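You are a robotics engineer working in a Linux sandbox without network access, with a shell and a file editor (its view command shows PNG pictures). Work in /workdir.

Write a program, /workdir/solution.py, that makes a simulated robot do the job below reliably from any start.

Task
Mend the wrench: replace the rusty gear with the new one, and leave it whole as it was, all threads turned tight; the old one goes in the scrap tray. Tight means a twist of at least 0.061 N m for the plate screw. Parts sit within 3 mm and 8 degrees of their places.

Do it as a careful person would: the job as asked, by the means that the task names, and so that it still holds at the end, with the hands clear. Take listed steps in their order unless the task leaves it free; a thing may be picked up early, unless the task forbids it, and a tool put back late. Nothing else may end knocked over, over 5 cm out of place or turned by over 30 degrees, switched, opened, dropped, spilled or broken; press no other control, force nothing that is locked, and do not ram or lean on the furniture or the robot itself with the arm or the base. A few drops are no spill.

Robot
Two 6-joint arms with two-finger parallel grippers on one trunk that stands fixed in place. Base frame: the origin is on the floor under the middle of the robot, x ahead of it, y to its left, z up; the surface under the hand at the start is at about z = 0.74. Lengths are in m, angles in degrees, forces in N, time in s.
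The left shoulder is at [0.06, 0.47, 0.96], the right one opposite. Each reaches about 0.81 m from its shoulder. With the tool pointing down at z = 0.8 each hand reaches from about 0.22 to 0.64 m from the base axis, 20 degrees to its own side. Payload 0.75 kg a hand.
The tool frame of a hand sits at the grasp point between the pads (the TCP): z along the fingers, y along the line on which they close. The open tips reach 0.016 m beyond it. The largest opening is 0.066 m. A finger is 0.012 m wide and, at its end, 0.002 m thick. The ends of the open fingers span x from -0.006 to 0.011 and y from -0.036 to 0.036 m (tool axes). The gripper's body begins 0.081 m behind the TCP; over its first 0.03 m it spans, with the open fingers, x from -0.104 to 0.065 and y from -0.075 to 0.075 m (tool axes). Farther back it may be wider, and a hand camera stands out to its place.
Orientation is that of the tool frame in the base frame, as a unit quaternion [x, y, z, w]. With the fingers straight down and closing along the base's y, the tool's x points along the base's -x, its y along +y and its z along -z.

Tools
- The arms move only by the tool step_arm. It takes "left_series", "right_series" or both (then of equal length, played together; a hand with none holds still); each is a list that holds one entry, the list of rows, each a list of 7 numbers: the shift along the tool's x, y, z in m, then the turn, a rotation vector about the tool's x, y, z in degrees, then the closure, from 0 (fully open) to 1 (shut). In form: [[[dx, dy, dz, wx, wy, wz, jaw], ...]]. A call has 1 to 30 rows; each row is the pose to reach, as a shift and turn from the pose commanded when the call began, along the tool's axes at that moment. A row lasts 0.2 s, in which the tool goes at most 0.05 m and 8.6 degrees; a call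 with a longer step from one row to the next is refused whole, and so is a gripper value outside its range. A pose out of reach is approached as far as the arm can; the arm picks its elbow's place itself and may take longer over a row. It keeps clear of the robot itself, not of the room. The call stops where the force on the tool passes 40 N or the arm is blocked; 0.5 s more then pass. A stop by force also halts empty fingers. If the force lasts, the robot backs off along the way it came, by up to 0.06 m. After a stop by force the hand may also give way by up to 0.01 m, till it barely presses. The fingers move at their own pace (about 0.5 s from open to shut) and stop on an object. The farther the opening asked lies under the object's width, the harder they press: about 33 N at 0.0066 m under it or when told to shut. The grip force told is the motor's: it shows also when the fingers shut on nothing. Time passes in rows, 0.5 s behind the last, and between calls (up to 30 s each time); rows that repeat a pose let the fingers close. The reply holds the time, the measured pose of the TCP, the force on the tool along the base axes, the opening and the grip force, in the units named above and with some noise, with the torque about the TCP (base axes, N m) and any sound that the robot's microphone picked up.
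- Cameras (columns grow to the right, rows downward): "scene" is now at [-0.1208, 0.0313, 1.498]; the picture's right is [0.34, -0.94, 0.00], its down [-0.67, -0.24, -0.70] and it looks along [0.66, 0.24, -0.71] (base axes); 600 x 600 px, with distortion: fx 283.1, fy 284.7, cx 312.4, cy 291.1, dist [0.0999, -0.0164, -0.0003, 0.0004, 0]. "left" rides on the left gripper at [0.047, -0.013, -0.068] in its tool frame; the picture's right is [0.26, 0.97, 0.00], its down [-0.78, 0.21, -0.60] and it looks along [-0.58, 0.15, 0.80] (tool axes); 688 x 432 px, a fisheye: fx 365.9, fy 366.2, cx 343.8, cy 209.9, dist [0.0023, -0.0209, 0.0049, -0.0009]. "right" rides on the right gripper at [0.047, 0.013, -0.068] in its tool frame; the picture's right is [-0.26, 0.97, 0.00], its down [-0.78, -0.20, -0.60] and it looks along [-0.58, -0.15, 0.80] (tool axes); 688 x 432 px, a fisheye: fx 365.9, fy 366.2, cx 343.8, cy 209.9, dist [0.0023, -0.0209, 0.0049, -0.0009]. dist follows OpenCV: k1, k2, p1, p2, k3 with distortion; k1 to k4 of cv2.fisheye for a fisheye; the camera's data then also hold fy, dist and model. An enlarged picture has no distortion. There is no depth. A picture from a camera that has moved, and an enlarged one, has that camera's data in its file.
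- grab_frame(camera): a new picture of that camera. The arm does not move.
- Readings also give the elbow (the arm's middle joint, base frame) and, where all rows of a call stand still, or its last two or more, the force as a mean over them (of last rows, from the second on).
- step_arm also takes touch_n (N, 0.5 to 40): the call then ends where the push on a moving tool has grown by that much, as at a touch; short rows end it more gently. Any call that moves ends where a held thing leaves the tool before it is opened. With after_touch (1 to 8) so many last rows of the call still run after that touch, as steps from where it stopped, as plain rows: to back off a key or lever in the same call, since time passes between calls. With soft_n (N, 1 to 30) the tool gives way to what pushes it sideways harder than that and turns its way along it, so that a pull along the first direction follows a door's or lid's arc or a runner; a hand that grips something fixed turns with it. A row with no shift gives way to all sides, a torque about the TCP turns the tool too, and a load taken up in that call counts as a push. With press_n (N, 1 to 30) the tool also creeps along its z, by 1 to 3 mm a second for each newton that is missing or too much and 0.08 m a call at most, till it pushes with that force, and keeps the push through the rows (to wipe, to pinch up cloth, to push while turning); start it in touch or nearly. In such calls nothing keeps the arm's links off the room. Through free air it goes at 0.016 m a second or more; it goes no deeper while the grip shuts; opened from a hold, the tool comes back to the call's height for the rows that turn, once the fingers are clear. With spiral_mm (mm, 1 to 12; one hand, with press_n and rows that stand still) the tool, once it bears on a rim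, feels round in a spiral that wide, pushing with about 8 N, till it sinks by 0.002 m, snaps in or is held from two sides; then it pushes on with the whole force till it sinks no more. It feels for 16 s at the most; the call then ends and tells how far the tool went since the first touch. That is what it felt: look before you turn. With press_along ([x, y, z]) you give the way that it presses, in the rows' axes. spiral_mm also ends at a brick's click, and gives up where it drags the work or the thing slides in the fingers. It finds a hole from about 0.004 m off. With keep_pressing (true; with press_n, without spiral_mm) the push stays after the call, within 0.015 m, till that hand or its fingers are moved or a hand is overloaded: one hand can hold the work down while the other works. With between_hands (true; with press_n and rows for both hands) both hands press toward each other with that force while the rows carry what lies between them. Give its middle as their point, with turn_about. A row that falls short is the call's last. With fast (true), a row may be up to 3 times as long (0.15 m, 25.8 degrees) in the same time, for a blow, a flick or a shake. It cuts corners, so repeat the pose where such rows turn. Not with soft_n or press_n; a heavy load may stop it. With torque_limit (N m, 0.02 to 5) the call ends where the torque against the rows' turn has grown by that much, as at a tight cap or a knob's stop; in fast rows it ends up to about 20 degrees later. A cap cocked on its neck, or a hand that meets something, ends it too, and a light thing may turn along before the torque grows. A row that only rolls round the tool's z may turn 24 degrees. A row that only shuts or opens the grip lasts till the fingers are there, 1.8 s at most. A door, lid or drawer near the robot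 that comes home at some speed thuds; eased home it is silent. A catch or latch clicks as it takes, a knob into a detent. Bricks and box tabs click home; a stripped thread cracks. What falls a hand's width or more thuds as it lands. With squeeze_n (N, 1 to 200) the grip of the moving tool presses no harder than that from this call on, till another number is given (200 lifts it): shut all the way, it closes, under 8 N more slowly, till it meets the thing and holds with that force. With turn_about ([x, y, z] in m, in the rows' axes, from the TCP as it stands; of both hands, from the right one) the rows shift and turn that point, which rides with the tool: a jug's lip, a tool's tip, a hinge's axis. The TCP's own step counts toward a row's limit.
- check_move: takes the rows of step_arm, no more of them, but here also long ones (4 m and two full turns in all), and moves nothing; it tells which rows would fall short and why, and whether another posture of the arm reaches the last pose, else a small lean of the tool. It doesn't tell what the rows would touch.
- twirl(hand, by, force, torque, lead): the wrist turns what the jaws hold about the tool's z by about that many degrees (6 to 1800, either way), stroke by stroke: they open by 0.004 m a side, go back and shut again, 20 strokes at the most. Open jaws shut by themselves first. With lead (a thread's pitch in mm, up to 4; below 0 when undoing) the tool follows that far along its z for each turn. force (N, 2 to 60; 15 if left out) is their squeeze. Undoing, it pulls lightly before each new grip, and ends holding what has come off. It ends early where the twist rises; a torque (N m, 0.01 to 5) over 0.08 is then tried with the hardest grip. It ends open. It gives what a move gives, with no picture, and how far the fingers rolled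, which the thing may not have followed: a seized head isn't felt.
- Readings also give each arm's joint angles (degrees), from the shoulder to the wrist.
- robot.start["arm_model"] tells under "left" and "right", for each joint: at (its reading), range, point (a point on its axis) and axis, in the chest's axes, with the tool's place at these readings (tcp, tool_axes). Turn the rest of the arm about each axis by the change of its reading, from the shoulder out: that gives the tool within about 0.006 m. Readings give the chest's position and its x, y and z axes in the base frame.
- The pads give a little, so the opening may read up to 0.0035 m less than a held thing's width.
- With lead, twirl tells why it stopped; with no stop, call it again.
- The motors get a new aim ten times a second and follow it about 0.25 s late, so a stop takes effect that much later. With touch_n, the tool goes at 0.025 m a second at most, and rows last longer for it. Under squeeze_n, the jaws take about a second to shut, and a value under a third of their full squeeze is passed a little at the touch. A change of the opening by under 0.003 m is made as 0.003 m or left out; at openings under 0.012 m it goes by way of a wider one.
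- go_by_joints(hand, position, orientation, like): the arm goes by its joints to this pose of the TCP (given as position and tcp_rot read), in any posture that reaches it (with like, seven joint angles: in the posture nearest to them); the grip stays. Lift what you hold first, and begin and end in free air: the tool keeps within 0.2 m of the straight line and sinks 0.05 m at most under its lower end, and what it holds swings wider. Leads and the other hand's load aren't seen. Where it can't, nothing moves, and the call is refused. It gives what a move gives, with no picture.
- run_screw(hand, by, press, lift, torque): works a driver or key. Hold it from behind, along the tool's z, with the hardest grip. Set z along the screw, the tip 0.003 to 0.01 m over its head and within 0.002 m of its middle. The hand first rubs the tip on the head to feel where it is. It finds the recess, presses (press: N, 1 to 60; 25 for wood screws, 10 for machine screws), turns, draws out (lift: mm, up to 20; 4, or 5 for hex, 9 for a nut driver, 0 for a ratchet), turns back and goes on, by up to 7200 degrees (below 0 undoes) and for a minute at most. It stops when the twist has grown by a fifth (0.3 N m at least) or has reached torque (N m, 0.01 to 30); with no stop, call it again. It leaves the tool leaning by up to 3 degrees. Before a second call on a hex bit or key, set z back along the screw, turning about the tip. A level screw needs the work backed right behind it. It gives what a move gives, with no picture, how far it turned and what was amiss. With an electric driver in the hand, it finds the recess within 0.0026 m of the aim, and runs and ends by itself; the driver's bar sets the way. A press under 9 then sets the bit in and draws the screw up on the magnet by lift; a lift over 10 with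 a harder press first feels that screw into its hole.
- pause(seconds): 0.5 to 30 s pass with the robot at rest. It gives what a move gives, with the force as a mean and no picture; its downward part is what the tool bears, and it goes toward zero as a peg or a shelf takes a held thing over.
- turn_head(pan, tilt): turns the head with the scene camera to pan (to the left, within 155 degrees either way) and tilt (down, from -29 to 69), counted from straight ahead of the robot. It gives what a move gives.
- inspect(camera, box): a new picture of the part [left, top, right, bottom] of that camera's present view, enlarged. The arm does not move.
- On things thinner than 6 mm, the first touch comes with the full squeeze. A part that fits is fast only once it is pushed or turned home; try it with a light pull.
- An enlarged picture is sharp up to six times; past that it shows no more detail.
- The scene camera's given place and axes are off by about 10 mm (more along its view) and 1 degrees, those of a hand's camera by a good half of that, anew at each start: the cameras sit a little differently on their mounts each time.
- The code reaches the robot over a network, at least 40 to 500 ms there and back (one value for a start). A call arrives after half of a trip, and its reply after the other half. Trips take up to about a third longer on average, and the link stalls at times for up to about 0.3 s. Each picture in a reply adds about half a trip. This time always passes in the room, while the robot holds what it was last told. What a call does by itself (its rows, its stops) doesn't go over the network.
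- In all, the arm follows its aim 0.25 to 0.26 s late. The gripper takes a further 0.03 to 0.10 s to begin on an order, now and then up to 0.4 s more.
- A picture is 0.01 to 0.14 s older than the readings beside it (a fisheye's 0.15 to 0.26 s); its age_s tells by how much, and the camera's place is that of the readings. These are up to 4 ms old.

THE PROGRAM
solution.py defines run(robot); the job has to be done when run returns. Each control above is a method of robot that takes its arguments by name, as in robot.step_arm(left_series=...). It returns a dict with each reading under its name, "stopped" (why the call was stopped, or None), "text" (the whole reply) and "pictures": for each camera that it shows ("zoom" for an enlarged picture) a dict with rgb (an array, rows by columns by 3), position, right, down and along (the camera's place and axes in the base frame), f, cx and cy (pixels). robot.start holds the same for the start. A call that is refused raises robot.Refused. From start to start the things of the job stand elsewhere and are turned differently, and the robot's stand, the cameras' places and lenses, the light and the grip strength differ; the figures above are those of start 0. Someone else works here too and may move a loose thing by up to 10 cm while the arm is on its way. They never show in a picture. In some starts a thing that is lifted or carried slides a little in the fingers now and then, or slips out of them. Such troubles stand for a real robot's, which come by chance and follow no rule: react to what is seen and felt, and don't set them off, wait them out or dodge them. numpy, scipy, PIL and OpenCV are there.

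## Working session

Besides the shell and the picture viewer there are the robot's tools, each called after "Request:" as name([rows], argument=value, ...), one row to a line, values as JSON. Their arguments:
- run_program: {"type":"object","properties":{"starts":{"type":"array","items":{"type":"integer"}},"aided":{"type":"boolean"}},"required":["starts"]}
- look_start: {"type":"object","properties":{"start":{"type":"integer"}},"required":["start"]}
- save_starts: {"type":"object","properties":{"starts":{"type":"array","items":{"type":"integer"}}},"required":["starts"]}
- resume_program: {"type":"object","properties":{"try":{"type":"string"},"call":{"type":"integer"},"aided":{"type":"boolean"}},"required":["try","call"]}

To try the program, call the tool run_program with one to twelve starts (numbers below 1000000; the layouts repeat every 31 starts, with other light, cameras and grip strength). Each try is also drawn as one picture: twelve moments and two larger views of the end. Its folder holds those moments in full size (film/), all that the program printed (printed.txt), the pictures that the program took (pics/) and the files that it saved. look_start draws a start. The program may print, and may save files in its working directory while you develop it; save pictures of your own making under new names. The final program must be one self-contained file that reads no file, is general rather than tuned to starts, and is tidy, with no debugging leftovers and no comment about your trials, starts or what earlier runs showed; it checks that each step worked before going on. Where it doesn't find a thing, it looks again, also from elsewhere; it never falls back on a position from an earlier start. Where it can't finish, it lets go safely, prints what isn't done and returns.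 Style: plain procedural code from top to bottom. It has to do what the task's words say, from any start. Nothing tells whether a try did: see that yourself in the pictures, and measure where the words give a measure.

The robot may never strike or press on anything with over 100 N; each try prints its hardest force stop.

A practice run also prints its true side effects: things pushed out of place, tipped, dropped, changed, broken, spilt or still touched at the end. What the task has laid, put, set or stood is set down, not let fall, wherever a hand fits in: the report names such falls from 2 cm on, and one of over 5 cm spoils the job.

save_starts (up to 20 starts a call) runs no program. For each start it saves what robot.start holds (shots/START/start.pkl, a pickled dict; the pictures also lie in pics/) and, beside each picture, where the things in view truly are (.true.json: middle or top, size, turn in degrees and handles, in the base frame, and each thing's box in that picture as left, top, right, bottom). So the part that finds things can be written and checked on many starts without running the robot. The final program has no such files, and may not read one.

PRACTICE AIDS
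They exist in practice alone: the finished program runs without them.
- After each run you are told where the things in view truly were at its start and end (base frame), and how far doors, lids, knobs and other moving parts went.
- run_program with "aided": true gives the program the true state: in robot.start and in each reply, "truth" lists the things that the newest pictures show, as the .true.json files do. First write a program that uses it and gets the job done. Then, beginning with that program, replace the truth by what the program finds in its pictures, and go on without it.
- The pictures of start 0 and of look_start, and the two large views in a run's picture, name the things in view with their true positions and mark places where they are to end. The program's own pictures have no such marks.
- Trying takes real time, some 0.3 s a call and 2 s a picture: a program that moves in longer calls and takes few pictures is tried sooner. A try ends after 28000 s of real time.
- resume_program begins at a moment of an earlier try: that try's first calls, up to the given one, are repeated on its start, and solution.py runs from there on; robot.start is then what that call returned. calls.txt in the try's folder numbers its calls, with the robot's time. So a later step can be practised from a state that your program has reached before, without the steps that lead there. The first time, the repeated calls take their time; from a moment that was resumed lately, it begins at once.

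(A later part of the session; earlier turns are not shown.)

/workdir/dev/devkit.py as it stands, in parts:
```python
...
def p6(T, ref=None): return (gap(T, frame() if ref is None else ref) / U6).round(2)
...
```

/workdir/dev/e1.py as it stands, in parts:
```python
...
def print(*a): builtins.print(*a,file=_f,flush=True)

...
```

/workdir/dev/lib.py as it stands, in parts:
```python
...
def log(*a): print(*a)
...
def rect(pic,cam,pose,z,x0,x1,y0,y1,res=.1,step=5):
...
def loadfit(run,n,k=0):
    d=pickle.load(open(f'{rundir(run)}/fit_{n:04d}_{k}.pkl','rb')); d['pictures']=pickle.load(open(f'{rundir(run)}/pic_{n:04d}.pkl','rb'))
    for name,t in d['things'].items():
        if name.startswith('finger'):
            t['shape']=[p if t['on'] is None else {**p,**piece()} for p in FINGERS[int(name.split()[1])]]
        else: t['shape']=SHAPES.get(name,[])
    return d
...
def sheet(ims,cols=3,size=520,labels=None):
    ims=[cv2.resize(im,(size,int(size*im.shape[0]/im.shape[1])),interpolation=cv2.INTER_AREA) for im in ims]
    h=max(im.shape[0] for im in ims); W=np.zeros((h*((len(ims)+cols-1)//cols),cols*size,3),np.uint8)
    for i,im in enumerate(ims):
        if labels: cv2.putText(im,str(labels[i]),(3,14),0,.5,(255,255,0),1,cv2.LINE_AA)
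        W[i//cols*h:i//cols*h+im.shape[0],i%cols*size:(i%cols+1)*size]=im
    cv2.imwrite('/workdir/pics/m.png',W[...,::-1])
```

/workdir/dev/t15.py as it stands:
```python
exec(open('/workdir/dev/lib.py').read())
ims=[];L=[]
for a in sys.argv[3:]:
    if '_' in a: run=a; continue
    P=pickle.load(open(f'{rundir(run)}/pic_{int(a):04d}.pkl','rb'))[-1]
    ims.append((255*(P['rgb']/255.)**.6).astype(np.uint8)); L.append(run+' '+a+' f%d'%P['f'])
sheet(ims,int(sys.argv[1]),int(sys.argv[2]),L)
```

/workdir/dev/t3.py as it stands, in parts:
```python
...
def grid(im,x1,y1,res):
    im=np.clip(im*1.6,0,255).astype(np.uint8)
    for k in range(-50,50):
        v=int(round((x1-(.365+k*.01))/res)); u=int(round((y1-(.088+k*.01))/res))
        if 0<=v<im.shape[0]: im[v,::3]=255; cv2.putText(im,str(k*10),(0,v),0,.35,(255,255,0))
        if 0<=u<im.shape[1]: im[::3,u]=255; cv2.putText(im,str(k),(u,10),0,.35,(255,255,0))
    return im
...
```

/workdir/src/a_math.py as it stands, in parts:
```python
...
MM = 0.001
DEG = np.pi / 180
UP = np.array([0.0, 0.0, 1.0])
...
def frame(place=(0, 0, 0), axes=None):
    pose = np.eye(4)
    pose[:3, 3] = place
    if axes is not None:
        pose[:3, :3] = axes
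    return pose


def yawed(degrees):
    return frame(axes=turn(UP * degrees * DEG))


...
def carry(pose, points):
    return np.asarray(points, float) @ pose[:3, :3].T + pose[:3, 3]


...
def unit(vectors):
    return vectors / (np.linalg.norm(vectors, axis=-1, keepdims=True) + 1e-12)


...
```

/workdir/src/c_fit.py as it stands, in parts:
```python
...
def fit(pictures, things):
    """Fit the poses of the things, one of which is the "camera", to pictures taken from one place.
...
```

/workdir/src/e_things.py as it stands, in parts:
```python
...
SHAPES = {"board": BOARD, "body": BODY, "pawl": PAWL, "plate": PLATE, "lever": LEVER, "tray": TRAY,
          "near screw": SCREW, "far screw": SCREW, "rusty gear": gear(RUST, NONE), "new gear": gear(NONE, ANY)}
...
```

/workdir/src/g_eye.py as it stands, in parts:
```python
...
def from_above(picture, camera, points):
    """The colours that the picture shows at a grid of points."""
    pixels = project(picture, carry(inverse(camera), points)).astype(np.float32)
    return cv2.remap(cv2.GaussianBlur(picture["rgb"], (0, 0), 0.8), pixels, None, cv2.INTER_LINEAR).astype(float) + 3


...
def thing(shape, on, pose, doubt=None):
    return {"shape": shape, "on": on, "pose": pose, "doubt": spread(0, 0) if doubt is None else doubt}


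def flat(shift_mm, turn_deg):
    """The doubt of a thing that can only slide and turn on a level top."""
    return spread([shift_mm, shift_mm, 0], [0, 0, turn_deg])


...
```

```bash
cd /workdir; tail -32 runs/015_start3/log.txt | cut -c1-220; grep -l "heard: snap" runs/*/log.txt; tail -40 runs/020_start3/log.txt | cut -c1-220
```

```text
[400] lower t 685.6 tool [-90.21 -46.34  62.25   0.06  -0.3   42.5 ] lag [-0.25  0.32  0.27  0.51  0.07 -0.68] F [0.24, -1.62, 2.78] T [0.05, 0.09, 0.07] w 0.0495 0.1
[401] lower t 687.1 tool [-89.8  -46.32  57.94   0.16  -0.3   42.1 ] lag [-0.25  0.24  0.37  0.63 -0.17 -0.49] F [-0.64, -0.01, 3.4] T [0.06, 0.06, 0.17] w 0.0495 0.0
[402] lower t 688.5 tool [-90.41 -45.35  53.01   0.48   0.08  41.9 ] lag [-0.21 -0.04  0.5   0.57 -0.35 -0.23] F [-3.02, 3.94, 2.44] T [-0.08, -0.11, 0.07] w 0.0495 0.0
[403] shut t 690.2 tool [-90.3  -45.57  53.1    0.38   0.07  41.9 ] lag [-0.19 -0.02  0.48  0.52 -0.26 -0.21] F [0.17, -0.81, 2.79] T [0.13, 0.04, -0.07] w 0.0186 30.1
[403] [ -0.99  -0.16 -53.1   -0.33   0.2    0.07]
[405] look cam [ 0.13  0.03 -0.17  0.01  0.02 -0.03] {'board': '92/103', 'body': '10/10', 'gear': '97/128'}
[405]      gear in hand [ -1.16  -0.29 -53.9   -0.89   0.46   0.83] sd [0.14 0.33 0.36 0.54 0.46 0.5 ] surprise 1.1
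[406] lift t 693.0 tool [-91.13 -44.63  53.41   0.61   0.26  41.8 ] lag [-0.19 -1.84  0.5   0.64 -0.24 -0.14] F [5.55, -10.46, -5.94] T [0.0, -0.01, 0.07] w 0.0186 30.6
[407] lift t 694.5 tool [-91.63 -43.97  55.41   0.74   0.38  41.8 ] lag [-0.17 -2.21  0.55  0.64 -0.66 -0.07] F [4.31, -7.7, -8.63] T [-0.09, -0.07, -0.08] w 0.0186 30.5
[408] lift t 695.9 tool [-90.51 -45.74  61.36  -0.13  -0.19  41.9 ] lag [-0.17 -1.96  0.27  0.72 -0.07 -0.19] F [7.31, -11.76, -7.44] T [0.13, -0.01, -0.07] w 0.0186 30.4
[409] lift t 697.4 tool [-91.13 -45.03  64.77  -0.05  -0.1   41.9 ] lag [-0.16 -2.04  0.08  0.72 -0.17 -0.17] F [4.23, -7.64, -8.16] T [-0.05, -0.11, -0.03] w 0.0186 30.1
[410] lift t 698.8 tool [-90.93 -45.6   70.08  -0.32  -0.22  42.  ] lag [-0.15 -1.94 -0.03  0.7  -0.2  -0.2 ] F [2.7, -4.62, -8.75] T [0.07, 0.01, -0.09] w 0.0186 30.0
[412] look cam [ 0.18 -0.24  0.29  0.04  0.06 -0.02] {'board': '79/97', 'body': '25/26', 'gear': '89/124'}
[412]      gear in hand [ -1.17  -0.23 -53.85  -0.81   0.41   0.8 ] sd [0.15 0.36 0.41 0.58 0.46 0.51] surprise 1.0
[415]  t 704.9 tool [-0.24  2.65 90.46  0.35 -0.08 90.2 ] lag [ 0.44 -0.    0.3   0.31 -0.3   0.  ] F [1.5, 0.4, -0.3] T [0.02, 0.06, -0.04] w 0.0186 30.1
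[417] look cam [ 0.   -0.11 -0.12  0.02 -0.1  -0.  ] {'board': '198/199', 'body': '211/216', 'plate': '120/150', 'gear': '88/107'}
[417]      body at [-0.47  0.23  0.    0.    0.    0.03] sd [0.1  0.12 0.   0.   0.   0.15] surprise 0.5
[417]      gear in hand [ -1.82  -0.1  -51.76   1.02  -1.14  -0.28] sd [0.14 0.45 0.38 0.69 0.41 0.54] surprise 2.2
[417] CHECKPOINT hover
[418] lower t 708.0 tool [-1.85  1.28 84.46  0.36  0.29 90.2 ] lag [ 0.31 -0.31  0.31  0.55 -0.31 -0.47] F [-2.24, 2.97, -0.75] T [0.12, 0.02, 0.08] w 0.0186 29.8
[419] lower t 709.4 tool [-1.65  1.05 81.18  0.36  0.34 90.1 ] lag [ 0.27 -0.37  0.42  0.3  -0.55 -0.27] F [-3.88, 3.84, -0.84] T [0.16, 0.04, 0.05] w 0.0186 30.4
[420] lower t 710.9 tool [-0.79  0.02 80.19  0.08  0.09 90.  ] lag [ 0.22 -0.25  0.54  0.25 -0.31 -0.22] F [-0.22, 0.14, -0.11] T [0.11, 0.04, 0.07] w 0.0186 30.4
[421] lower t 712.3 tool [-1.18  0.4  78.67  0.07  0.06 90.  ] lag [ 0.16 -0.11  0.37  0.18 -0.07 -0.17] F [0.84, -0.9, 0.28] T [0.15, 0.02, 0.06] w 0.0186 30.0
[422] lower t 713.8 tool [-1.22  0.46 77.34  0.15  0.15 89.9 ] lag [ 0.12 -0.26  0.51  0.08 -0.32 -0.08] F [-0.31, 0.12, 0.03] T [0.11, -0.02, 0.1] w 0.0186 29.6
[423] lower t 715.3 tool [-0.9   1.35 68.29  0.32 -0.04 89.8 ] lag [ 0.06  0.06  0.15  0.3   0.06 -0.04] F [0.77, -1.46, -0.07] T [0.06, 0.05, -0.04] w 0.0186 29.8
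[424] lower t 716.8 tool [-0.87  1.33 61.5   0.46  0.09 89.8 ] lag [ 0.01 -0.13  0.26  0.3  -0.25  0.01] F [-1.48, 1.27, -0.16] T [0.06, 0.08, -0.08] w 0.0186 30.1
[425] lower t 718.2 tool [-0.66  1.33 59.5   0.5   0.07 89.8 ] lag [-0.04 -0.1   0.41  0.36 -0.47  0.04] F [-0.34, 0.71, 0.14] T [0.02, 0.1, -0.05] w 0.0186 29.9
[426] lower t 719.6 tool [-0.49  1.14 59.5   0.42  0.05 89.8 ] lag [-0.08  0.08  0.59  0.33 -0.63  0.1 ] F [1.42, -1.02, 4.6] T [0.07, 0.31, -0.04] w 0.0186 30.2
[427] lower t 721.1 tool [-0.34  1.12 59.39  0.44 -0.05 89.8 ] lag [-0.15  0.27  0.72  0.47 -0.63  0.1 ] F [-1.16, 1.4, 6.85] T [-0.18, 0.05, -0.16] w 0.0186 29.6
[430]    truth gear [0.414, 0.089, 0.786] -180.0 0 [0.758, 0.813]
[430]    truth rusty gear [0.488, 0.301, 0.783] -90.0 0 [0.756, 0.811]
[430] CHECKPOINT in
runs/018_start3/log.txt
[660] roll t 1134.0 tool [  16.15 -117.75   66.37   -4.98   -4.03  109.8 ] lag [ 0.96  0.12 -0.94 -0.07 -0.84  8.23] F [-6.4, 10.1, 1.8] T [-0.06, -0.11, -0.1] w 0.0159 0.1
[661] set_jaws t 1135.3 tool [  16.65 -118.71   66.58   -5.26   -4.2   109.8 ] lag [ 0.95  0.19 -1.06 -0.1  -0.47  8.18] F [-0.73, 1.97, 1.32] T [0.12, 0.03, -0.08] w 0.0 22.8
[661] row 2 steps farther than a row can; nothing moved
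[662] roll t 1139.7 tool [  14.19 -115.82   51.18   -4.46   -3.56  150.7 ] lag [ 0.94  0.65 -4.88 -0.15  1.86  7.46] F [7.3, -9.6, -3.9] T [-0.07, -0.01, 0.09] w 0.0 23.5
[663]    truth plate screw [0.402, 0.043, 0.787] 2.0 40 [0.778, 0.797]
[663]    truth plate screw [0.428, 0.037, 0.787] -106.0 40 [0.777, 0.798]
[664] roll t 1144.5 tool [  15.26 -115.59   55.36   -4.38   -3.8   109.3 ] lag [ 0.95  0.52 -3.8   0.1   1.    7.98] F [-0.9, 3.0, -1.6] T [-0.13, -0.01, -0.08] w 0.0159 0.0
[665] set_jaws t 1145.8 tool [  15.08 -115.3    55.26   -4.31   -3.72  109.4 ] lag [ 0.97  0.48 -3.74  0.07  0.87  7.91] F [-2.6, 4.66, -2.32] T [-0.11, -0.05, -0.09] w 0.0 23.7
[665] row 2 steps farther than a row can; nothing moved
[666] roll t 1150.3 tool [  15.77 -117.59   59.89   -4.94   -3.95  150.3 ] lag [ 0.95  0.46 -2.88 -0.12  0.67  7.27] F [1.3, -2.6, -2.0] T [-0.05, -0.06, 0.11] w 0.0 23.5
[667]    truth plate screw [0.402, 0.043, 0.787] 2.0 40 [0.778, 0.797]
[667]    truth plate screw [0.428, 0.037, 0.787] -106.0 40 [0.777, 0.798]
[668] set_jaws t 1152.0 tool [  15.22 -115.95   54.34   -4.47   -3.85  150.2 ] lag [ 0.94  0.61 -4.19  0.08  1.41  7.24] F [7.44, -9.38, -1.81] T [0.08, 0.1, 0.04] w 0.0201 0.1
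[669] steer miss [ -5.3  11.6 -12.9] t 1153.7 tool [  20.   -125.97   96.84   -8.14   -5.85  143.4 ] lag [ 0.93  0.16 -1.29 -0.65 -0.49  7.36] F [-0.22, 0.95, -3.24] T [-0.04, -0.09, 0.08] w 0.0201 0.0
[670] glide miss [-15.1  -4.9  -7.7] t 1158.4 tool [ 14.95 -29.98  92.76  -0.27  -0.34 -89.8 ] lag [ 1.11 -2.24  3.59  0.58 -2.53  8.61] F [9.6, -11.1, -3.6] T [-0.06, -0.11, -0.12] w 0.0657 0.0
[672] fit 0.2s cam [-0.17 -0.23  0.08 -0.02  0.11  0.01] board 94%/160 body 100%/57 plate 6%/171 near screw 10%/12
[672]      body on None [-0.26  1.17  0.    0.    0.    0.98] sd [0.29 0.66 0.   0.   0.   0.18]
[673] glide miss [-14.4 -10.2  -1.5] t 1161.5 tool [ 14.09  10.23  89.53  -0.1   -0.11 -96.8 ] lag [ 1.51 -2.5   4.4   0.59 -2.92  8.19] F [9.6, -10.8, -1.7] T [0.06, 0.12, 0.07] w 0.0657 0.0
[675] fit 0.2s cam [-0.2   0.11 -0.12  0.04  0.12 -0.  ] board 96%/153 body 89%/105 plate 4%/180 near screw 0%/12
[675]      body on None [-0.5  -0.09  0.    0.    0.    1.13] sd [0.21 0.33 0.   0.   0.   0.17]
[676] glide miss [-2.  -1.  -8.4] t 1166.7 tool [  1.87 -44.1   93.41   0.24  -0.27  -0.6 ] lag [ 1.59  0.59  0.56  0.91 -1.41  8.78] F [-7.9, 10.1, 1.9] T [0.13, 0.01, -0.11] w 0.0657 0.1
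[678] fit 0.4s cam [ 0.43 -0.65  0.01 -0.14 -0.05 -0.02] board 92%/154 body 75%/40 plate 3%/190 rusty gear 88%/25 near screw 0%/26
[678]      body on None [-0.99  1.01  0.    0.    0.    1.12] sd [0.25 0.31 0.   0.   0.   0.25]
[679] glide miss [ 2.8 -0.3 -3.8] t 1172.1 tool [ -2.6  -64.89  83.85   0.47   0.48  90.2 ] lag [ 1.42  0.61  0.36  0.82 -1.5   8.41] F [-10.5, 14.1, 0.4] T [-0.02, -0.08, -0.12] w 0.0657 0.0
[681] fit 0.2s cam [ 0.55 -0.03  0.11  0.1  -0.04  0.01] board 92%/233 body 57%/95 plate 5%/200 rusty gear 55%/43 near screw 0%/12
[681]      body on None [-0.59  0.81  0.    0.    0.    1.17] sd [0.1  0.25 0.   0.   0.   0.24]
[681] CHECKPOINT tight
[682] gbj t 1175.7 tool [ -1.51   2.71 101.92   0.77   2.24   1.7 ] lag [-0.36 -2.1  -0.14  0.07 -0.   -0.55] F [9.6, -11.1, -1.3] T [0.05, 0.11, 0.14] w 0.0657 0.1
[683] set_jaws t 1177.0 tool [ -1.83   3.   101.91   0.87   2.32   1.7 ] lag [-0.37 -2.1  -0.14  0.09 -0.12 -0.5 ] F [7.04, -8.23, -2.6] T [-0.07, -0.03, 0.12] w 0.0498 0.1
[684] steer miss [-1.4 -1.7 29.8] t 1178.5 tool [  1.76   1.67 110.18   0.06   0.87   0.7 ] lag [-0.2  -2.11 -0.1   0.18 -0.07 -0.47] F [9.46, -10.5, -2.05] T [0.03, 0.09, 0.08] w 0.0498 0.1
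[685] steer miss [-0.5 -1.6 22.1] t 1180.1 tool [  0.83   1.7  117.84  -0.29   0.86   0.4 ] lag [-0.02 -2.17 -0.05 -0.   -0.23 -0.27] F [7.8, -8.54, -2.44] T [-0.05, -0.17, 0.1] w 0.0498 0.1
[686] steer miss [-0.3 -1.4 14.6] t 1181.6 tool [  0.48   1.69 125.37  -0.71   0.48   0.3 ] lag [ 0.13 -2.06 -0.35 -0.01  0.09 -0.29] F [8.24, -8.63, -2.32] T [-0.13, -0.05, 0.09] w 0.0498 0.0
[687] steer miss [ 0.2 -2.5  8.7] t 1183.0 tool [ -0.07   2.8  131.25  -0.73   0.45   0.3 ] lag [ 0.32 -2.15 -0.61 -0.04 -0.13 -0.27] F [4.25, -3.93, -3.75] T [-0.15, -0.03, 0.06] w 0.0498 0.0
[688] steer miss [ 1.  -0.7  2. ] t 1184.5 tool [ -1.01   1.14 138.01  -1.17   0.02  -0.1 ] lag [ 0.29 -2.07 -1.    0.01  0.13 -0.1 ] F [2.15, -1.75, -4.27] T [-0.13, -0.03, 0.12] w 0.0498 0.1
[689] steer miss [-0.3  0.4 -3. ] t 1185.9 tool [  0.19   0.17 143.    -1.45  -0.37  -0.2 ] lag [ 0.38 -1.96 -1.01 -0.23  0.11  0.15] F [3.44, -2.85, -3.4] T [0.03, 0.16, 0.11] w 0.0498 0.1
[690] steer miss [  0.1  -0.5 -29.4] t 1187.4 tool [  0.01   0.62 129.35  -0.48   0.19  -0.3 ] lag [ 0.41 -0.36 -1.14 -0.06  0.2   0.21] F [-5.27, 6.68, 0.6] T [0.07, 0.14, 0.04] w 0.0498 0.0
[691] steer miss [  0.9  -0.  -15.9] t 1189.0 tool [ -0.68  -0.07 115.9    0.26   0.67  -0.2 ] lag [ 0.32 -0.5  -0.98 -0.02 -0.15  0.11] F [-7.72, 9.44, 0.53] T [0.11, 0.06, -0.11] w 0.0498 0.1
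[692] steer miss [-0.4 -0.1 -6.8] t 1190.4 tool [  0.65  -0.13 106.75   0.67   0.55  -0.2 ] lag [ 0.3  -0.52 -0.71  0.11 -0.14  0.13] F [-4.73, 6.18, 1.4] T [0.01, 0.12, -0.09] w 0.0498 0.1
[693] steer miss [-1.5  1.4 -3.1] t 1191.8 tool [  1.59  -1.53 103.07   0.38   0.33  -0.1 ] lag [ 0.3  -0.41 -0.47  0.05  0.24  0.1 ] F [0.21, 0.39, 2.5] T [0.06, 0.09, -0.1] w 0.0498 0.1
[694] steer miss [-0.4  1.1  1.2] t 1193.3 tool [ 0.67 -1.22 98.77  0.45  0.71  0.1 ] lag [ 0.33 -0.48 -0.3  -0.2   0.21  0.11] F [-0.12, 0.69, 2.35] T [0.01, -0.09, -0.05] w 0.0498 0.0
```

```bash
cd /workdir; ls runs/020_start3 | tr '\n' ' '; python3 dev/t15.py 5 380 020_start3 516 519 522 525 672 675 678 681
```

```text
calls.txt cp_tight.pkl film.png fit_0334_0.pkl fit_0344_0.pkl fit_0368_0.pkl fit_0388_0.pkl fit_0410_0.pkl fit_0436_0.pkl fit_0460_0.pkl fit_0486_0.pkl fit_0516_0.pkl fit_0519_0.pkl fit_0522_0.pkl fit_0525_0.pkl fit_0672_0.pkl fit_0675_0.pkl fit_0678_0.pkl fit_0681_0.pkl log.txt pic_0334.pkl pic_0344.pkl pic_0368.pkl pic_0388.pkl pic_0410.pkl pic_0436.pkl pic_0460.pkl pic_0486.pkl pic_0516.pkl pic_0519.pkl pic_0522.pkl pic_0525.pkl pic_0672.pkl pic_0675.pkl pic_0678.pkl pic_0681.pkl printed.txt solution.py 
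```

View /workdir/pics/m.png

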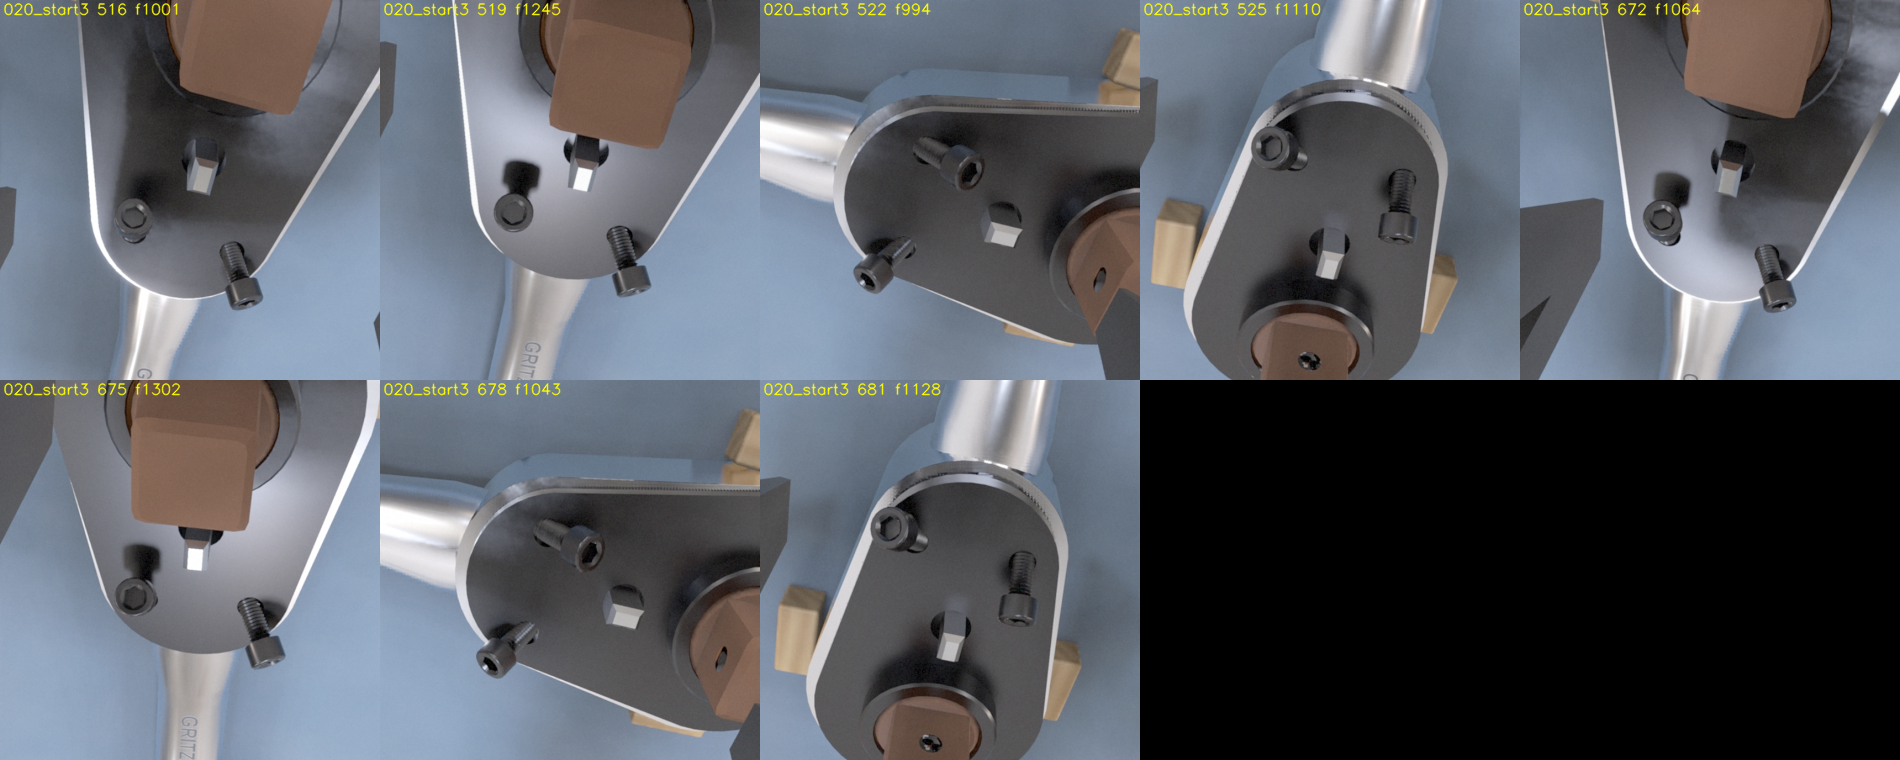

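```bash
cd /workdir; cat > dev/t20.py <<'E'
exec(open('/workdir/dev/lib.py').read())
from scipy.signal import fftconvolve
def toothed_rim(picture, camera, around, reach):
    pitch = 0.35 * MM
    points = grid(-reach, reach, -reach, reach, 0, pitch) + around + UP * 21.7 * MM
    ring = grid(-66, 67, -66, 67, 0, 1) @ [pitch, 1j * pitch, 0]
    teeth = (np.abs(np.abs(ring) - 21.1 * MM) < 0.7 * MM) * np.exp(-48j * np.angle(ring))
    response = fftconvolve(np.log(from_above(picture, camera, points).mean(2)), teeth, "same") / np.abs(teeth).sum()
    best = np.unravel_index(np.abs(response).argmax(), response.shape)
    m=np.abs(response).copy(); m[max(best[0]-20,0):best[0]+20,max(best[1]-20,0):best[1]+20]=0
    return points[best]/MM, -np.angle(response[best]) / 48/DEG, np.abs(response[best]), m.max()
ims=[]
for run,ns,G in (('021_start0',(56,59,63,9,12),(-82,135)),('021_start6',(63,66,70,15,21),(70,-15))):
  for n in ns:
    d=loadfit(run,n); cam=d['result']['camera']['pose']
    for p in d['pictures']:
        t=time.time(); r=toothed_rim(p,cam,np.array([*G,0])*MM,.1); print(run,n,p['f'],r,'%.2f'%(time.time()-t))
d=loadfit('021_start0',66); 
for run,n in (('021_start0',66),('021_start6',73)):
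    d=loadfit(run,n); cam=d['result']['camera']['pose']
    ims.append(rect(d['pictures'][0],cam,frame([.075,.215,0]),28,-70,70,-70,70,.25,10))
    d=loadfit(run,5); cam=d['result']['camera']['pose']
    ims.append(rect(d['pictures'][0],cam,frame(),22,-150,220,-100,300,.6,1000))
sheet(ims,4,480)
E
python3 dev/t20.py; grep "gear \[" runs/021_start6/log.txt | head
```

```text
021_start0 56 365.9 (array([-80.85, 135.45,  21.7 ]), np.float64(0.04385702588062922), np.float64(0.1325726184995213), np.float64(0.12128897173658693)) 0.10
021_start0 56 863.2 (array([-80.85, 135.45,  21.7 ]), np.float64(0.09808520343661717), np.float64(0.1630765394541368), np.float64(0.12691732939576952)) 0.04
021_start0 59 365.9 (array([-81.9 , 136.85,  21.7 ]), np.float64(0.07372052176848971), np.float64(0.13914649338580806), np.float64(0.12921888375603727)) 0.04
021_start0 59 856.9 (array([-82.25, 133.7 ,  21.7 ]), np.float64(0.12740744622446828), np.float64(0.17277383002129826), np.float64(0.1283416613494514)) 0.04
021_start0 63 365.9 (array([-82.6 , 136.15,  21.7 ]), np.float64(0.03198556384804173), np.float64(0.12208464008161457), np.float64(0.1215029888848486)) 0.04
021_start0 63 851.3 (array([-82.6 , 136.15,  21.7 ]), np.float64(0.1256506585798812), np.float64(0.1497204774404442), np.float64(0.11946719681074178)) 0.04
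021_start0 9 365.9 (array([-162.05,  121.1 ,   21.7 ]), np.float64(0.02307633505077646), np.float64(0.12678175667914082), np.float64(0.1223536259862429)) 0.04
021_start0 12 365.9 (array([-161.  ,  117.25,   21.7 ]), np.float64(0.004571477652516576), np.float64(0.12433288915055901), np.float64(0.12388145383467951)) 0.04
021_start0 12 650.6 (array([-3.15, 56.  , 21.7 ]), np.float64(0.12962908754700025), np.float64(0.11484552248535211), np.float64(0.09372781343060768)) 0.04
021_start6 63 365.9 (array([ 77.8, -23.3,  21.7]), np.float64(0.3921236690082519), np.float64(0.1687632016669218), np.float64(0.11785280395579067)) 0.05
021_start6 63 856.9 (array([ 77.8, -23.3,  21.7]), np.float64(0.45985281903305153), np.float64(0.23095933234162844), np.float64(0.12173332218075171)) 0.04
021_start6 66 365.9 (array([ 77.8, -22.6,  21.7]), np.float64(0.21867950492716973), np.float64(0.17593134352480774), np.float64(0.12732332086069836)) 0.05
021_start6 66 810.9 (array([ 78.15, -22.95,  21.7 ]), np.float64(0.6373153913726413), np.float64(0.2556572444649038), np.float64(0.12452555316006395)) 0.04
021_start6 70 365.9 (array([ 78.5, -23.3,  21.7]), np.float64(0.29307174236417227), np.float64(0.16205310005312304), np.float64(0.12918110564441018)) 0.05
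021_start6 70 875.0 (array([ 78.15, -22.95,  21.7 ]), np.float64(0.5761095105739357), np.float64(0.21652729076824084), np.float64(0.11982848082383969)) 0.04
021_start6 15 365.9 (array([ 77.45, -22.95,  21.7 ]), np.float64(0.1655133003855186), np.float64(0.13458437753275876), np.float64(0.1257671029065253)) 0.05
021_start6 15 686.9 (array([ 77.8, -23.3,  21.7]), np.float64(0.30500070898236425), np.float64(0.15052960286778275), np.float64(0.128131070317906)) 0.04
021_start6 21 365.9 (array([ 78.15, -23.3 ,  21.7 ]), np.float64(0.2634893803109657), np.float64(0.13303628225221026), np.float64(0.11990860537069935)) 0.05
021_start6 21 620.9 (array([ 59.95, -41.15,  21.7 ]), np.float64(-0.03628169237581813), np.float64(0.12063090693093287), np.float64(0.11862367734573252)) 0.04
[22] gear [ 78. -23.] tray [ 75. 215.]
[23]    truth gear [0.543, 0.065, 0.779] -179.0 0 [0.752, 0.807]
[23]    truth rusty gear [0.465, 0.088, 0.785] -90.0 0 [0.758, 0.813]
[74]    truth gear [0.543, 0.065, 0.779] -179.0 0 [0.752, 0.807]
[74]    truth rusty gear [0.464, 0.088, 0.785] -90.0 0 [0.758, 0.813]
[188]    truth gear [0.543, 0.065, 0.779] -179.0 0 [0.752, 0.807]
[188]    truth rusty gear [0.464, 0.089, 0.785] -90.0 0 [0.758, 0.813]
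```

View /workdir/pics/m.png

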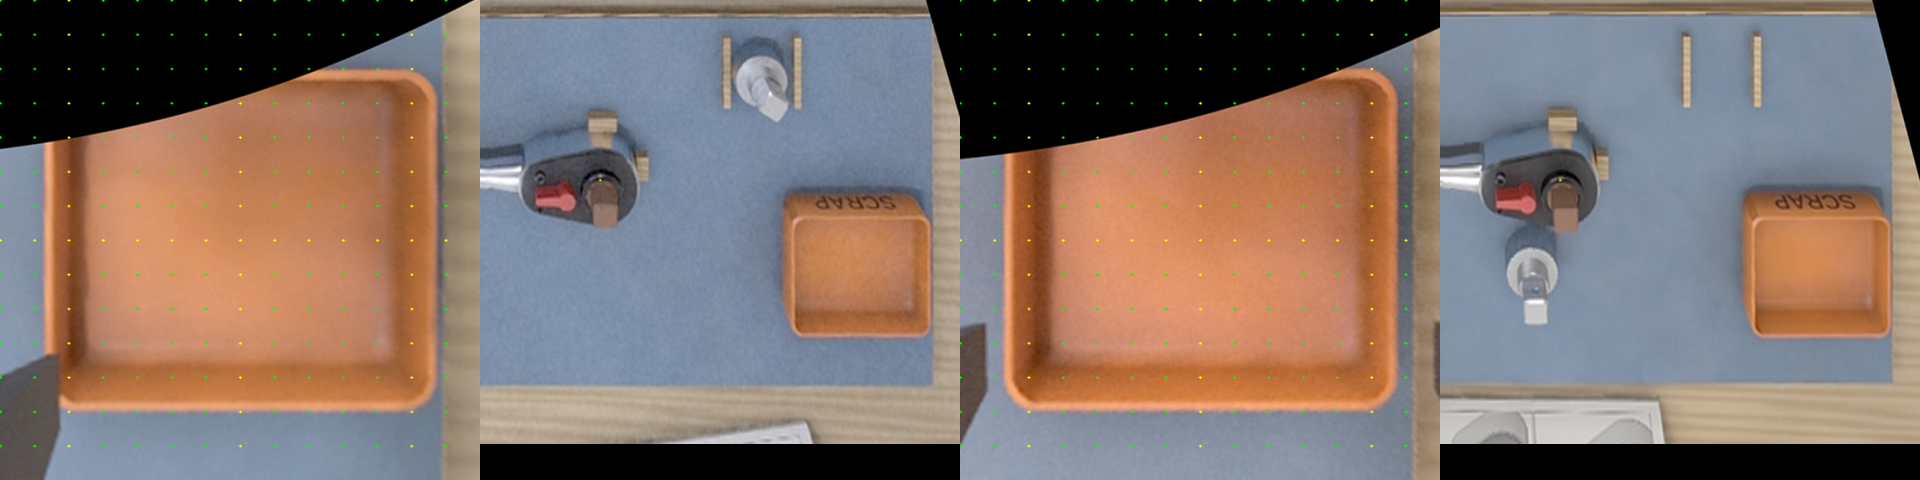

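```bash
cd /workdir; python3 - <<'E'
s=open('dev/t20.py').read()
s=s.replace('''    teeth = (np.abs(np.abs(ring) - 21.1 * MM) < 0.7 * MM) * np.exp(-48j * np.angle(ring))
''','''    teeth = np.exp(-0.5 * ((np.abs(ring) - 21.1 * MM) / (0.5 * MM)) ** 2 - 48j * np.angle(ring))
''')
s=s[:s.index("d=loadfit('021_start0',66)")]
s+='''
for run,ns in (('021_start0',(56,59,63)),('021_start6',(63,66,70))):
  for n in ns:
    d=loadfit(run,n); cam=d['result']['camera']['pose']; p=d['pictures'][-1]
    c,ph,*_=toothed_rim(p,cam,np.array([-82,135,0] if run[-1]=='0' else [78,-23,0])*MM,.04)
    R=[]
    t=time.time()
    for k in range(12):
        r=fit([p],{'camera':thing([],None,cam),'g':thing(SHAPES['new gear'],None,frame(c*[MM,MM,0])@yawed(ph+7.5*k),flat(.4,.5))})['g']; R.append(r)
    sc=[r['shown']*(r['share']-.4) for r in R]; b=R[np.argmax(sc)]
    print(run,n,np.round(sc),p6(b['pose']),b['share'],b['shown'],'%.2f'%(time.time()-t))
    row=[]
    for k in range(4):
        P=b['pose']@yawed(90*k)
        u,v=np.meshgrid(np.arange(-9,9,.1),np.arange(54,33,-.1))
        pts=carry(P,np.stack([u*MM,0*u-9.5*MM,v*MM],-1))
        facing=unit(cam[:3,3]-pts[100,90])@-P[:3,1]
        im=from_above(p,cam,pts).clip(0,255).astype(np.uint8)
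        cv2.putText(im,'%.2f'%facing,(3,200),0,.6,(255,0,0),2)
        ims.append(im)
sheet(ims,12,150)
'''
open('dev/t20.py','w').write(s)
E
python3 dev/t20.py | sed 's/np.float64//g'
```

```text
021_start0 56 365.9 (array([-82.25, 134.75,  21.7 ]), (-3.4099811141681484), (0.05386834870869313), (0.033045173272719455)) 0.07
021_start0 56 863.2 (array([-82.25, 135.1 ,  21.7 ]), (-3.251491164701242), (0.11567015173400787), (0.03523878920772996)) 0.04
021_start0 59 365.9 (array([-81.9 , 135.45,  21.7 ]), (-3.3072390259884568), (0.053985310776809244), (0.03417386740221817)) 0.05
021_start0 59 856.9 (array([-81.9, 135.1,  21.7]), (-3.2999702603512078), (0.13726401948263234), (0.03167802372780784)) 0.04
021_start0 63 365.9 (array([-81.9 , 134.75,  21.7 ]), (-3.3506326399868973), (0.04125166604214732), (0.03331980432688225)) 0.05
021_start0 63 851.3 (array([-81.9, 135.1,  21.7]), (-3.702306545024852), (0.08359459798770473), (0.03136617766039358)) 0.04
021_start0 9 365.9 (array([-81.9, 135.1,  21.7]), (-3.6215553503094573), (0.03828928860111713), (0.03341617205878245)) 0.05
021_start0 12 365.9 (array([-177.45,  111.3 ,   21.7 ]), (-3.749571247258337), (0.03363615688012914), (0.033627022445233405)) 0.05
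021_start0 12 650.6 (array([-33.25,  40.95,  21.7 ]), (0.3083008294312041), (0.04894284593485084), (0.04665971847813275)) 0.04
021_start6 63 365.9 (array([ 77.8, -23.3,  21.7]), (1.0336278437849074), (0.06806722579019266), (0.040719669594439144)) 0.05
021_start6 63 856.9 (array([ 78.15, -22.95,  21.7 ]), (1.2384085600939077), (0.13491973842402072), (0.0374382976024114)) 0.04
021_start6 66 365.9 (array([ 78.15, -22.95,  21.7 ]), (1.1731294880474474), (0.075474760851756), (0.03642989457758875)) 0.05
021_start6 66 810.9 (array([ 78.15, -22.95,  21.7 ]), (1.0729874191795616), (0.15546499780239173), (0.042335294923126925)) 0.04
021_start6 70 365.9 (array([ 78.15, -23.3 ,  21.7 ]), (1.1490314898362974), (0.0620944159677241), (0.03514203233283219)) 0.05
021_start6 70 875.0 (array([ 78.15, -22.95,  21.7 ]), (1.0644138166419783), (0.12089737761858077), (0.03163159332021245)) 0.04
021_start6 15 365.9 (array([-28.25,   3.65,  21.7 ]), (-3.718904124546299), (0.041552802078108485), (0.04077098098374094)) 0.05
021_start6 15 686.9 (array([ 77.8 , -22.95,  21.7 ]), (1.2319867764513186), (0.08334164350175512), (0.04986652469523813)) 0.04
021_start6 21 365.9 (array([-19.15, -59.7 ,  21.7 ]), (-0.4820449588879875), (0.040310814389715253), (0.03972837105021703)) 0.05
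021_start6 21 620.9 (array([-25.45,   7.15,  21.7 ]), (3.6784791012058293), (0.04525676143669338), (0.04276315993473329)) 0.04
fit 0.0s cam [0. 0. 0. 0. 0. 0.] g 45%/197
     g on None [-82.07 135.01   0.     0.     0.    -3.41] sd [0.06 0.06 0.   0.   0.   0.17]
fit 0.0s cam [0. 0. 0. 0. 0. 0.] g 43%/201
     g on None [-82.07 135.01   0.     0.     0.     4.09] sd [0.06 0.06 0.   0.   0.   0.17]
fit 0.0s cam [0. 0. 0. 0. 0. 0.] g 42%/200
     g on None [-82.06 135.     0.     0.     0.    11.58] sd [0.06 0.06 0.   0.   0.   0.17]
fit 0.0s cam [0. 0. 0. 0. 0. 0.] g 44%/197
     g on None [-82.06 135.     0.     0.     0.    19.07] sd [0.06 0.06 0.   0.   0.   0.17]
fit 0.0s cam [0. 0. 0. 0. 0. 0.] g 45%/200
     g on None [-82.07 135.01   0.     0.     0.    26.58] sd [0.06 0.06 0.   0.   0.   0.17]
fit 0.0s cam [0. 0. 0. 0. 0. 0.] g 44%/198
     g on None [-82.06 135.01   0.     0.     0.    34.09] sd [0.06 0.06 0.   0.   0.   0.17]
fit 0.0s cam [0. 0. 0. 0. 0. 0.] g 44%/197
     g on None [-82.05 135.01   0.     0.     0.    41.6 ] sd [0.06 0.06 0.   0.   0.   0.17]
fit 0.0s cam [0. 0. 0. 0. 0. 0.] g 53%/195
     g on None [-82.09 135.03   0.     0.     0.    49.13] sd [0.05 0.05 0.   0.   0.   0.17]
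fit 0.0s cam [0. 0. 0. 0. 0. 0.] g 79%/194
     g on None [-82.05 135.02   0.     0.     0.    56.61] sd [0.04 0.04 0.   0.   0.   0.17]
fit 0.0s cam [0. 0. 0. 0. 0. 0.] g 54%/191
     g on None [-82.07 134.99   0.     0.     0.    64.05] sd [0.05 0.05 0.   0.   0.   0.17]
fit 0.0s cam [0. 0. 0. 0. 0. 0.] g 43%/196
     g on None [-82.06 135.01   0.     0.     0.    71.58] sd [0.06 0.06 0.   0.   0.   0.18]
fit 0.0s cam [0. 0. 0. 0. 0. 0.] g 44%/197
     g on None [-82.06 135.     0.     0.     0.    79.08] sd [0.06 0.06 0.   0.   0.   0.17]
021_start0 56 [10.  7.  4.  8. 10. 10.  9. 27. 76. 28.  8.  8.] [-82.05 135.02   0.     0.     0.    56.61] 0.7938144329896907 194 0.05
fit 0.0s cam [0. 0. 0. 0. 0. 0.] g 47%/198
     g on None [-81.93 135.07   0.     0.     0.    -3.32] sd [0.05 0.06 0.   0.   0.   0.17]
fit 0.0s cam [0. 0. 0. 0. 0. 0.] g 45%/198
     g on None [-81.94 135.09   0.     0.     0.     4.18] sd [0.06 0.06 0.   0.   0.   0.17]
fit 0.0s cam [0. 0. 0. 0. 0. 0.] g 44%/195
     g on None [-81.95 135.07   0.     0.     0.    11.67] sd [0.06 0.06 0.   0.   0.   0.17]
fit 0.0s cam [0. 0. 0. 0. 0. 0.] g 44%/192
     g on None [-81.92 135.06   0.     0.     0.    19.19] sd [0.06 0.06 0.   0.   0.   0.18]
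fit 0.0s cam [0. 0. 0. 0. 0. 0.] g 47%/195
     g on None [-81.95 135.09   0.     0.     0.    26.66] sd [0.06 0.05 0.   0.   0.   0.17]
fit 0.0s cam [0. 0. 0. 0. 0. 0.] g 50%/196
     g on None [-81.95 135.07   0.     0.     0.    34.17] sd [0.06 0.05 0.   0.   0.   0.17]
fit 0.0s cam [0. 0. 0. 0. 0. 0.] g 51%/196
     g on None [-81.93 135.06   0.     0.     0.    41.7 ] sd [0.05 0.05 0.   0.   0.   0.17]
fit 0.0s cam [0. 0. 0. 0. 0. 0.] g 61%/199
     g on None [-81.96 135.11   0.     0.     0.    49.19] sd [0.05 0.05 0.   0.   0.   0.17]
fit 0.0s cam [0. 0. 0. 0. 0. 0.] g 94%/198
     g on None [-81.91 135.09   0.     0.     0.    56.69] sd [0.04 0.04 0.   0.   0.   0.16]
fit 0.0s cam [0. 0. 0. 0. 0. 0.] g 58%/204
     g on None [-81.94 135.08   0.     0.     0.    64.11] sd [0.05 0.05 0.   0.   0.   0.17]
fit 0.0s cam [0. 0. 0. 0. 0. 0.] g 53%/198
     g on None [-81.96 135.09   0.     0.     0.    71.65] sd [0.05 0.06 0.   0.   0.   0.17]
fit 0.0s cam [0. 0. 0. 0. 0. 0.] g 48%/198
     g on None [-81.94 135.08   0.     0.     0.    79.16] sd [0.05 0.06 0.   0.   0.   0.17]
021_start0 59 [ 15.  11.   9.   9.  15.  20.  22.  43. 108.  37.  26.  18.] [-81.91 135.09   0.     0.     0.    56.69] 0.9444444444444444 198 0.08
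fit 0.0s cam [0. 0. 0. 0. 0. 0.] g 44%/192
     g on None [-82.01 134.91   0.     0.     0.    -3.45] sd [0.06 0.06 0.   0.   0.   0.18]
fit 0.0s cam [0. 0. 0. 0. 0. 0.] g 45%/195
     g on None [-82.03 134.91   0.     0.     0.     4.08] sd [0.06 0.06 0.   0.   0.   0.17]
fit 0.0s cam [0. 0. 0. 0. 0. 0.] g 44%/196
     g on None [-82.02 134.93   0.     0.     0.    11.56] sd [0.06 0.06 0.   0.   0.   0.17]
fit 0.0s cam [0. 0. 0. 0. 0. 0.] g 46%/195
     g on None [-82.02 134.92   0.     0.     0.    19.07] sd [0.06 0.06 0.   0.   0.   0.17]
fit 0.0s cam [0. 0. 0. 0. 0. 0.] g 44%/203
     g on None [-82.03 134.92   0.     0.     0.    26.58] sd [0.06 0.06 0.   0.   0.   0.17]
fit 0.0s cam [0. 0. 0. 0. 0. 0.] g 45%/198
     g on None [-82.03 134.92   0.     0.     0.    34.08] sd [0.06 0.06 0.   0.   0.   0.17]
fit 0.0s cam [0. 0. 0. 0. 0. 0.] g 50%/198
     g on None [-82.02 134.94   0.     0.     0.    41.56] sd [0.05 0.05 0.   0.   0.   0.17]
fit 0.0s cam [0. 0. 0. 0. 0. 0.] g 57%/196
     g on None [-82.04 134.91   0.     0.     0.    49.11] sd [0.05 0.05 0.   0.   0.   0.17]
fit 0.0s cam [0. 0. 0. 0. 0. 0.] g 87%/195
     g on None [-82.01 134.96   0.     0.     0.    56.55] sd [0.04 0.04 0.   0.   0.   0.17]
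fit 0.0s cam [0. 0. 0. 0. 0. 0.] g 58%/192
     g on None [-82.03 134.92   0.     0.     0.    64.05] sd [0.05 0.05 0.   0.   0.   0.17]
fit 0.0s cam [0. 0. 0. 0. 0. 0.] g 48%/190
     g on None [-82.01 134.93   0.     0.     0.    71.55] sd [0.06 0.06 0.   0.   0.   0.18]
fit 0.0s cam [0. 0. 0. 0. 0. 0.] g 45%/196
     g on None [-82.03 134.94   0.     0.     0.    79.07] sd [0.06 0.06 0.   0.   0.   0.18]
021_start0 63 [ 8. 11. 10. 12.  9. 12. 20. 34. 93. 36. 17. 12.] [-82.01 134.96   0.     0.     0.    56.55] 0.8769230769230769 195 0.04
fit 0.0s cam [0. 0. 0. 0. 0. 0.] g 93%/197
     g on None [ 78.01 -23.07   0.     0.     0.     1.08] sd [0.04 0.04 0.   0.   0.   0.16]
fit 0.0s cam [0. 0. 0. 0. 0. 0.] g 59%/196
     g on None [ 77.98 -23.07   0.     0.     0.     8.56] sd [0.05 0.05 0.   0.   0.   0.17]
fit 0.0s cam [0. 0. 0. 0. 0. 0.] g 48%/196
     g on None [ 77.98 -23.08   0.     0.     0.    16.08] sd [0.06 0.05 0.   0.   0.   0.17]
fit 0.0s cam [0. 0. 0. 0. 0. 0.] g 49%/193
     g on None [ 77.96 -23.07   0.     0.     0.    23.59] sd [0.06 0.05 0.   0.   0.   0.17]
fit 0.0s cam [0. 0. 0. 0. 0. 0.] g 45%/193
     g on None [ 77.97 -23.06   0.     0.     0.    31.1 ] sd [0.06 0.06 0.   0.   0.   0.17]
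fit 0.0s cam [0. 0. 0. 0. 0. 0.] g 46%/193
     g on None [ 77.96 -23.06   0.     0.     0.    38.61] sd [0.06 0.06 0.   0.   0.   0.17]
fit 0.0s cam [0. 0. 0. 0. 0. 0.] g 43%/196
     g on None [ 77.97 -23.08   0.     0.     0.    46.08] sd [0.06 0.06 0.   0.   0.   0.17]
fit 0.0s cam [0. 0. 0. 0. 0. 0.] g 43%/191
     g on None [ 77.97 -23.06   0.     0.     0.    53.6 ] sd [0.06 0.06 0.   0.   0.   0.17]
fit 0.0s cam [0. 0. 0. 0. 0. 0.] g 47%/190
     g on None [ 77.98 -23.07   0.     0.     0.    61.09] sd [0.06 0.06 0.   0.   0.   0.17]
fit 0.0s cam [0. 0. 0. 0. 0. 0.] g 48%/187
     g on None [ 77.97 -23.08   0.     0.     0.    68.6 ] sd [0.06 0.05 0.   0.   0.   0.17]
fit 0.0s cam [0. 0. 0. 0. 0. 0.] g 52%/194
     g on None [ 77.98 -23.05   0.     0.     0.    76.11] sd [0.06 0.05 0.   0.   0.   0.17]
fit 0.0s cam [0. 0. 0. 0. 0. 0.] g 59%/197
     g on None [ 77.97 -23.06   0.     0.     0.    83.64] sd [0.05 0.05 0.   0.   0.   0.16]
021_start6 63 [105.  39.  17.  19.  11.  12.   8.   7.  14.  15.  24.  39.] [ 78.01 -23.07   0.     0.     0.     1.08] 0.934010152284264 197 0.05
fit 0.0s cam [0. 0. 0. 0. 0. 0.] g 96%/196
     g on None [ 78.13 -23.09   0.     0.     0.     1.11] sd [0.04 0.04 0.   0.   0.   0.16]
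fit 0.0s cam [0. 0. 0. 0. 0. 0.] g 60%/192
     g on None [ 78.19 -23.03   0.     0.     0.     8.61] sd [0.05 0.05 0.   0.   0.   0.17]
fit 0.0s cam [0. 0. 0. 0. 0. 0.] g 50%/192
     g on None [ 78.18 -23.04   0.     0.     0.    16.14] sd [0.05 0.06 0.   0.   0.   0.18]
fit 0.0s cam [0. 0. 0. 0. 0. 0.] g 47%/195
     g on None [ 78.16 -23.06   0.     0.     0.    23.64] sd [0.05 0.06 0.   0.   0.   0.17]
fit 0.0s cam [0. 0. 0. 0. 0. 0.] g 47%/194
     g on None [ 78.15 -23.03   0.     0.     0.    31.11] sd [0.06 0.05 0.   0.   0.   0.17]
fit 0.0s cam [0. 0. 0. 0. 0. 0.] g 45%/198
     g on None [ 78.16 -23.04   0.     0.     0.    38.62] sd [0.06 0.06 0.   0.   0.   0.17]
fit 0.0s cam [0. 0. 0. 0. 0. 0.] g 46%/198
     g on None [ 78.16 -23.06   0.     0.     0.    46.13] sd [0.06 0.06 0.   0.   0.   0.17]
fit 0.0s cam [0. 0. 0. 0. 0. 0.] g 48%/199
     g on None [ 78.16 -23.04   0.     0.     0.    53.63] sd [0.06 0.06 0.   0.   0.   0.17]
fit 0.0s cam [0. 0. 0. 0. 0. 0.] g 50%/198
     g on None [ 78.16 -23.05   0.     0.     0.    61.14] sd [0.05 0.06 0.   0.   0.   0.17]
fit 0.0s cam [0. 0. 0. 0. 0. 0.] g 48%/199
     g on None [ 78.18 -23.05   0.     0.     0.    68.64] sd [0.05 0.06 0.   0.   0.   0.17]
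fit 0.0s cam [0. 0. 0. 0. 0. 0.] g 52%/200
     g on None [ 78.15 -23.04   0.     0.     0.    76.13] sd [0.05 0.05 0.   0.   0.   0.17]
fit 0.0s cam [0. 0. 0. 0. 0. 0.] g 58%/198
     g on None [ 78.19 -23.05   0.     0.     0.    83.7 ] sd [0.05 0.05 0.   0.   0.   0.17]
021_start6 66 [111.  39.  20.  14.  14.  12.  14.  16.  21.  17.  24.  36.] [ 78.13 -23.09   0.     0.     0.     1.11] 0.9642857142857143 196 0.05
fit 0.0s cam [0. 0. 0. 0. 0. 0.] g 99%/206
     g on None [ 78.05 -23.04   0.     0.     0.     1.15] sd [0.03 0.03 0.   0.   0.   0.15]
fit 0.0s cam [0. 0. 0. 0. 0. 0.] g 58%/206
     g on None [ 78.03 -23.1    0.     0.     0.     8.63] sd [0.05 0.04 0.   0.   0.   0.16]
fit 0.0s cam [0. 0. 0. 0. 0. 0.] g 48%/203
     g on None [ 78.06 -23.08   0.     0.     0.    16.14] sd [0.05 0.05 0.   0.   0.   0.16]
fit 0.0s cam [0. 0. 0. 0. 0. 0.] g 49%/203
     g on None [ 78.06 -23.09   0.     0.     0.    23.65] sd [0.05 0.05 0.   0.   0.   0.16]
fit 0.0s cam [0. 0. 0. 0. 0. 0.] g 46%/211
     g on None [ 78.06 -23.09   0.     0.     0.    31.15] sd [0.05 0.05 0.   0.   0.   0.16]
fit 0.0s cam [0. 0. 0. 0. 0. 0.] g 47%/211
     g on None [ 78.04 -23.07   0.     0.     0.    38.68] sd [0.05 0.05 0.   0.   0.   0.16]
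fit 0.0s cam [0. 0. 0. 0. 0. 0.] g 44%/208
     g on None [ 78.05 -23.09   0.     0.     0.    46.15] sd [0.05 0.05 0.   0.   0.   0.16]
fit 0.0s cam [0. 0. 0. 0. 0. 0.] g 47%/205
     g on None [ 78.05 -23.08   0.     0.     0.    53.65] sd [0.05 0.05 0.   0.   0.   0.17]
fit 0.0s cam [0. 0. 0. 0. 0. 0.] g 47%/205
     g on None [ 78.04 -23.1    0.     0.     0.    61.17] sd [0.05 0.05 0.   0.   0.   0.16]
fit 0.0s cam [0. 0. 0. 0. 0. 0.] g 51%/205
     g on None [ 78.06 -23.09   0.     0.     0.    68.65] sd [0.05 0.05 0.   0.   0.   0.16]
fit 0.0s cam [0. 0. 0. 0. 0. 0.] g 54%/205
     g on None [ 78.02 -23.08   0.     0.     0.    76.17] sd [0.05 0.05 0.   0.   0.   0.16]
fit 0.0s cam [0. 0. 0. 0. 0. 0.] g 57%/205
     g on None [ 78.04 -23.09   0.     0.     0.    83.7 ] sd [0.05 0.04 0.   0.   0.   0.16]
021_start6 70 [122.  39.  18.  20.  14.  16.   9.  15.  15.  23.  30.  35.] [ 78.05 -23.04   0.     0.     0.     1.15] 0.9902912621359223 206 0.07
```

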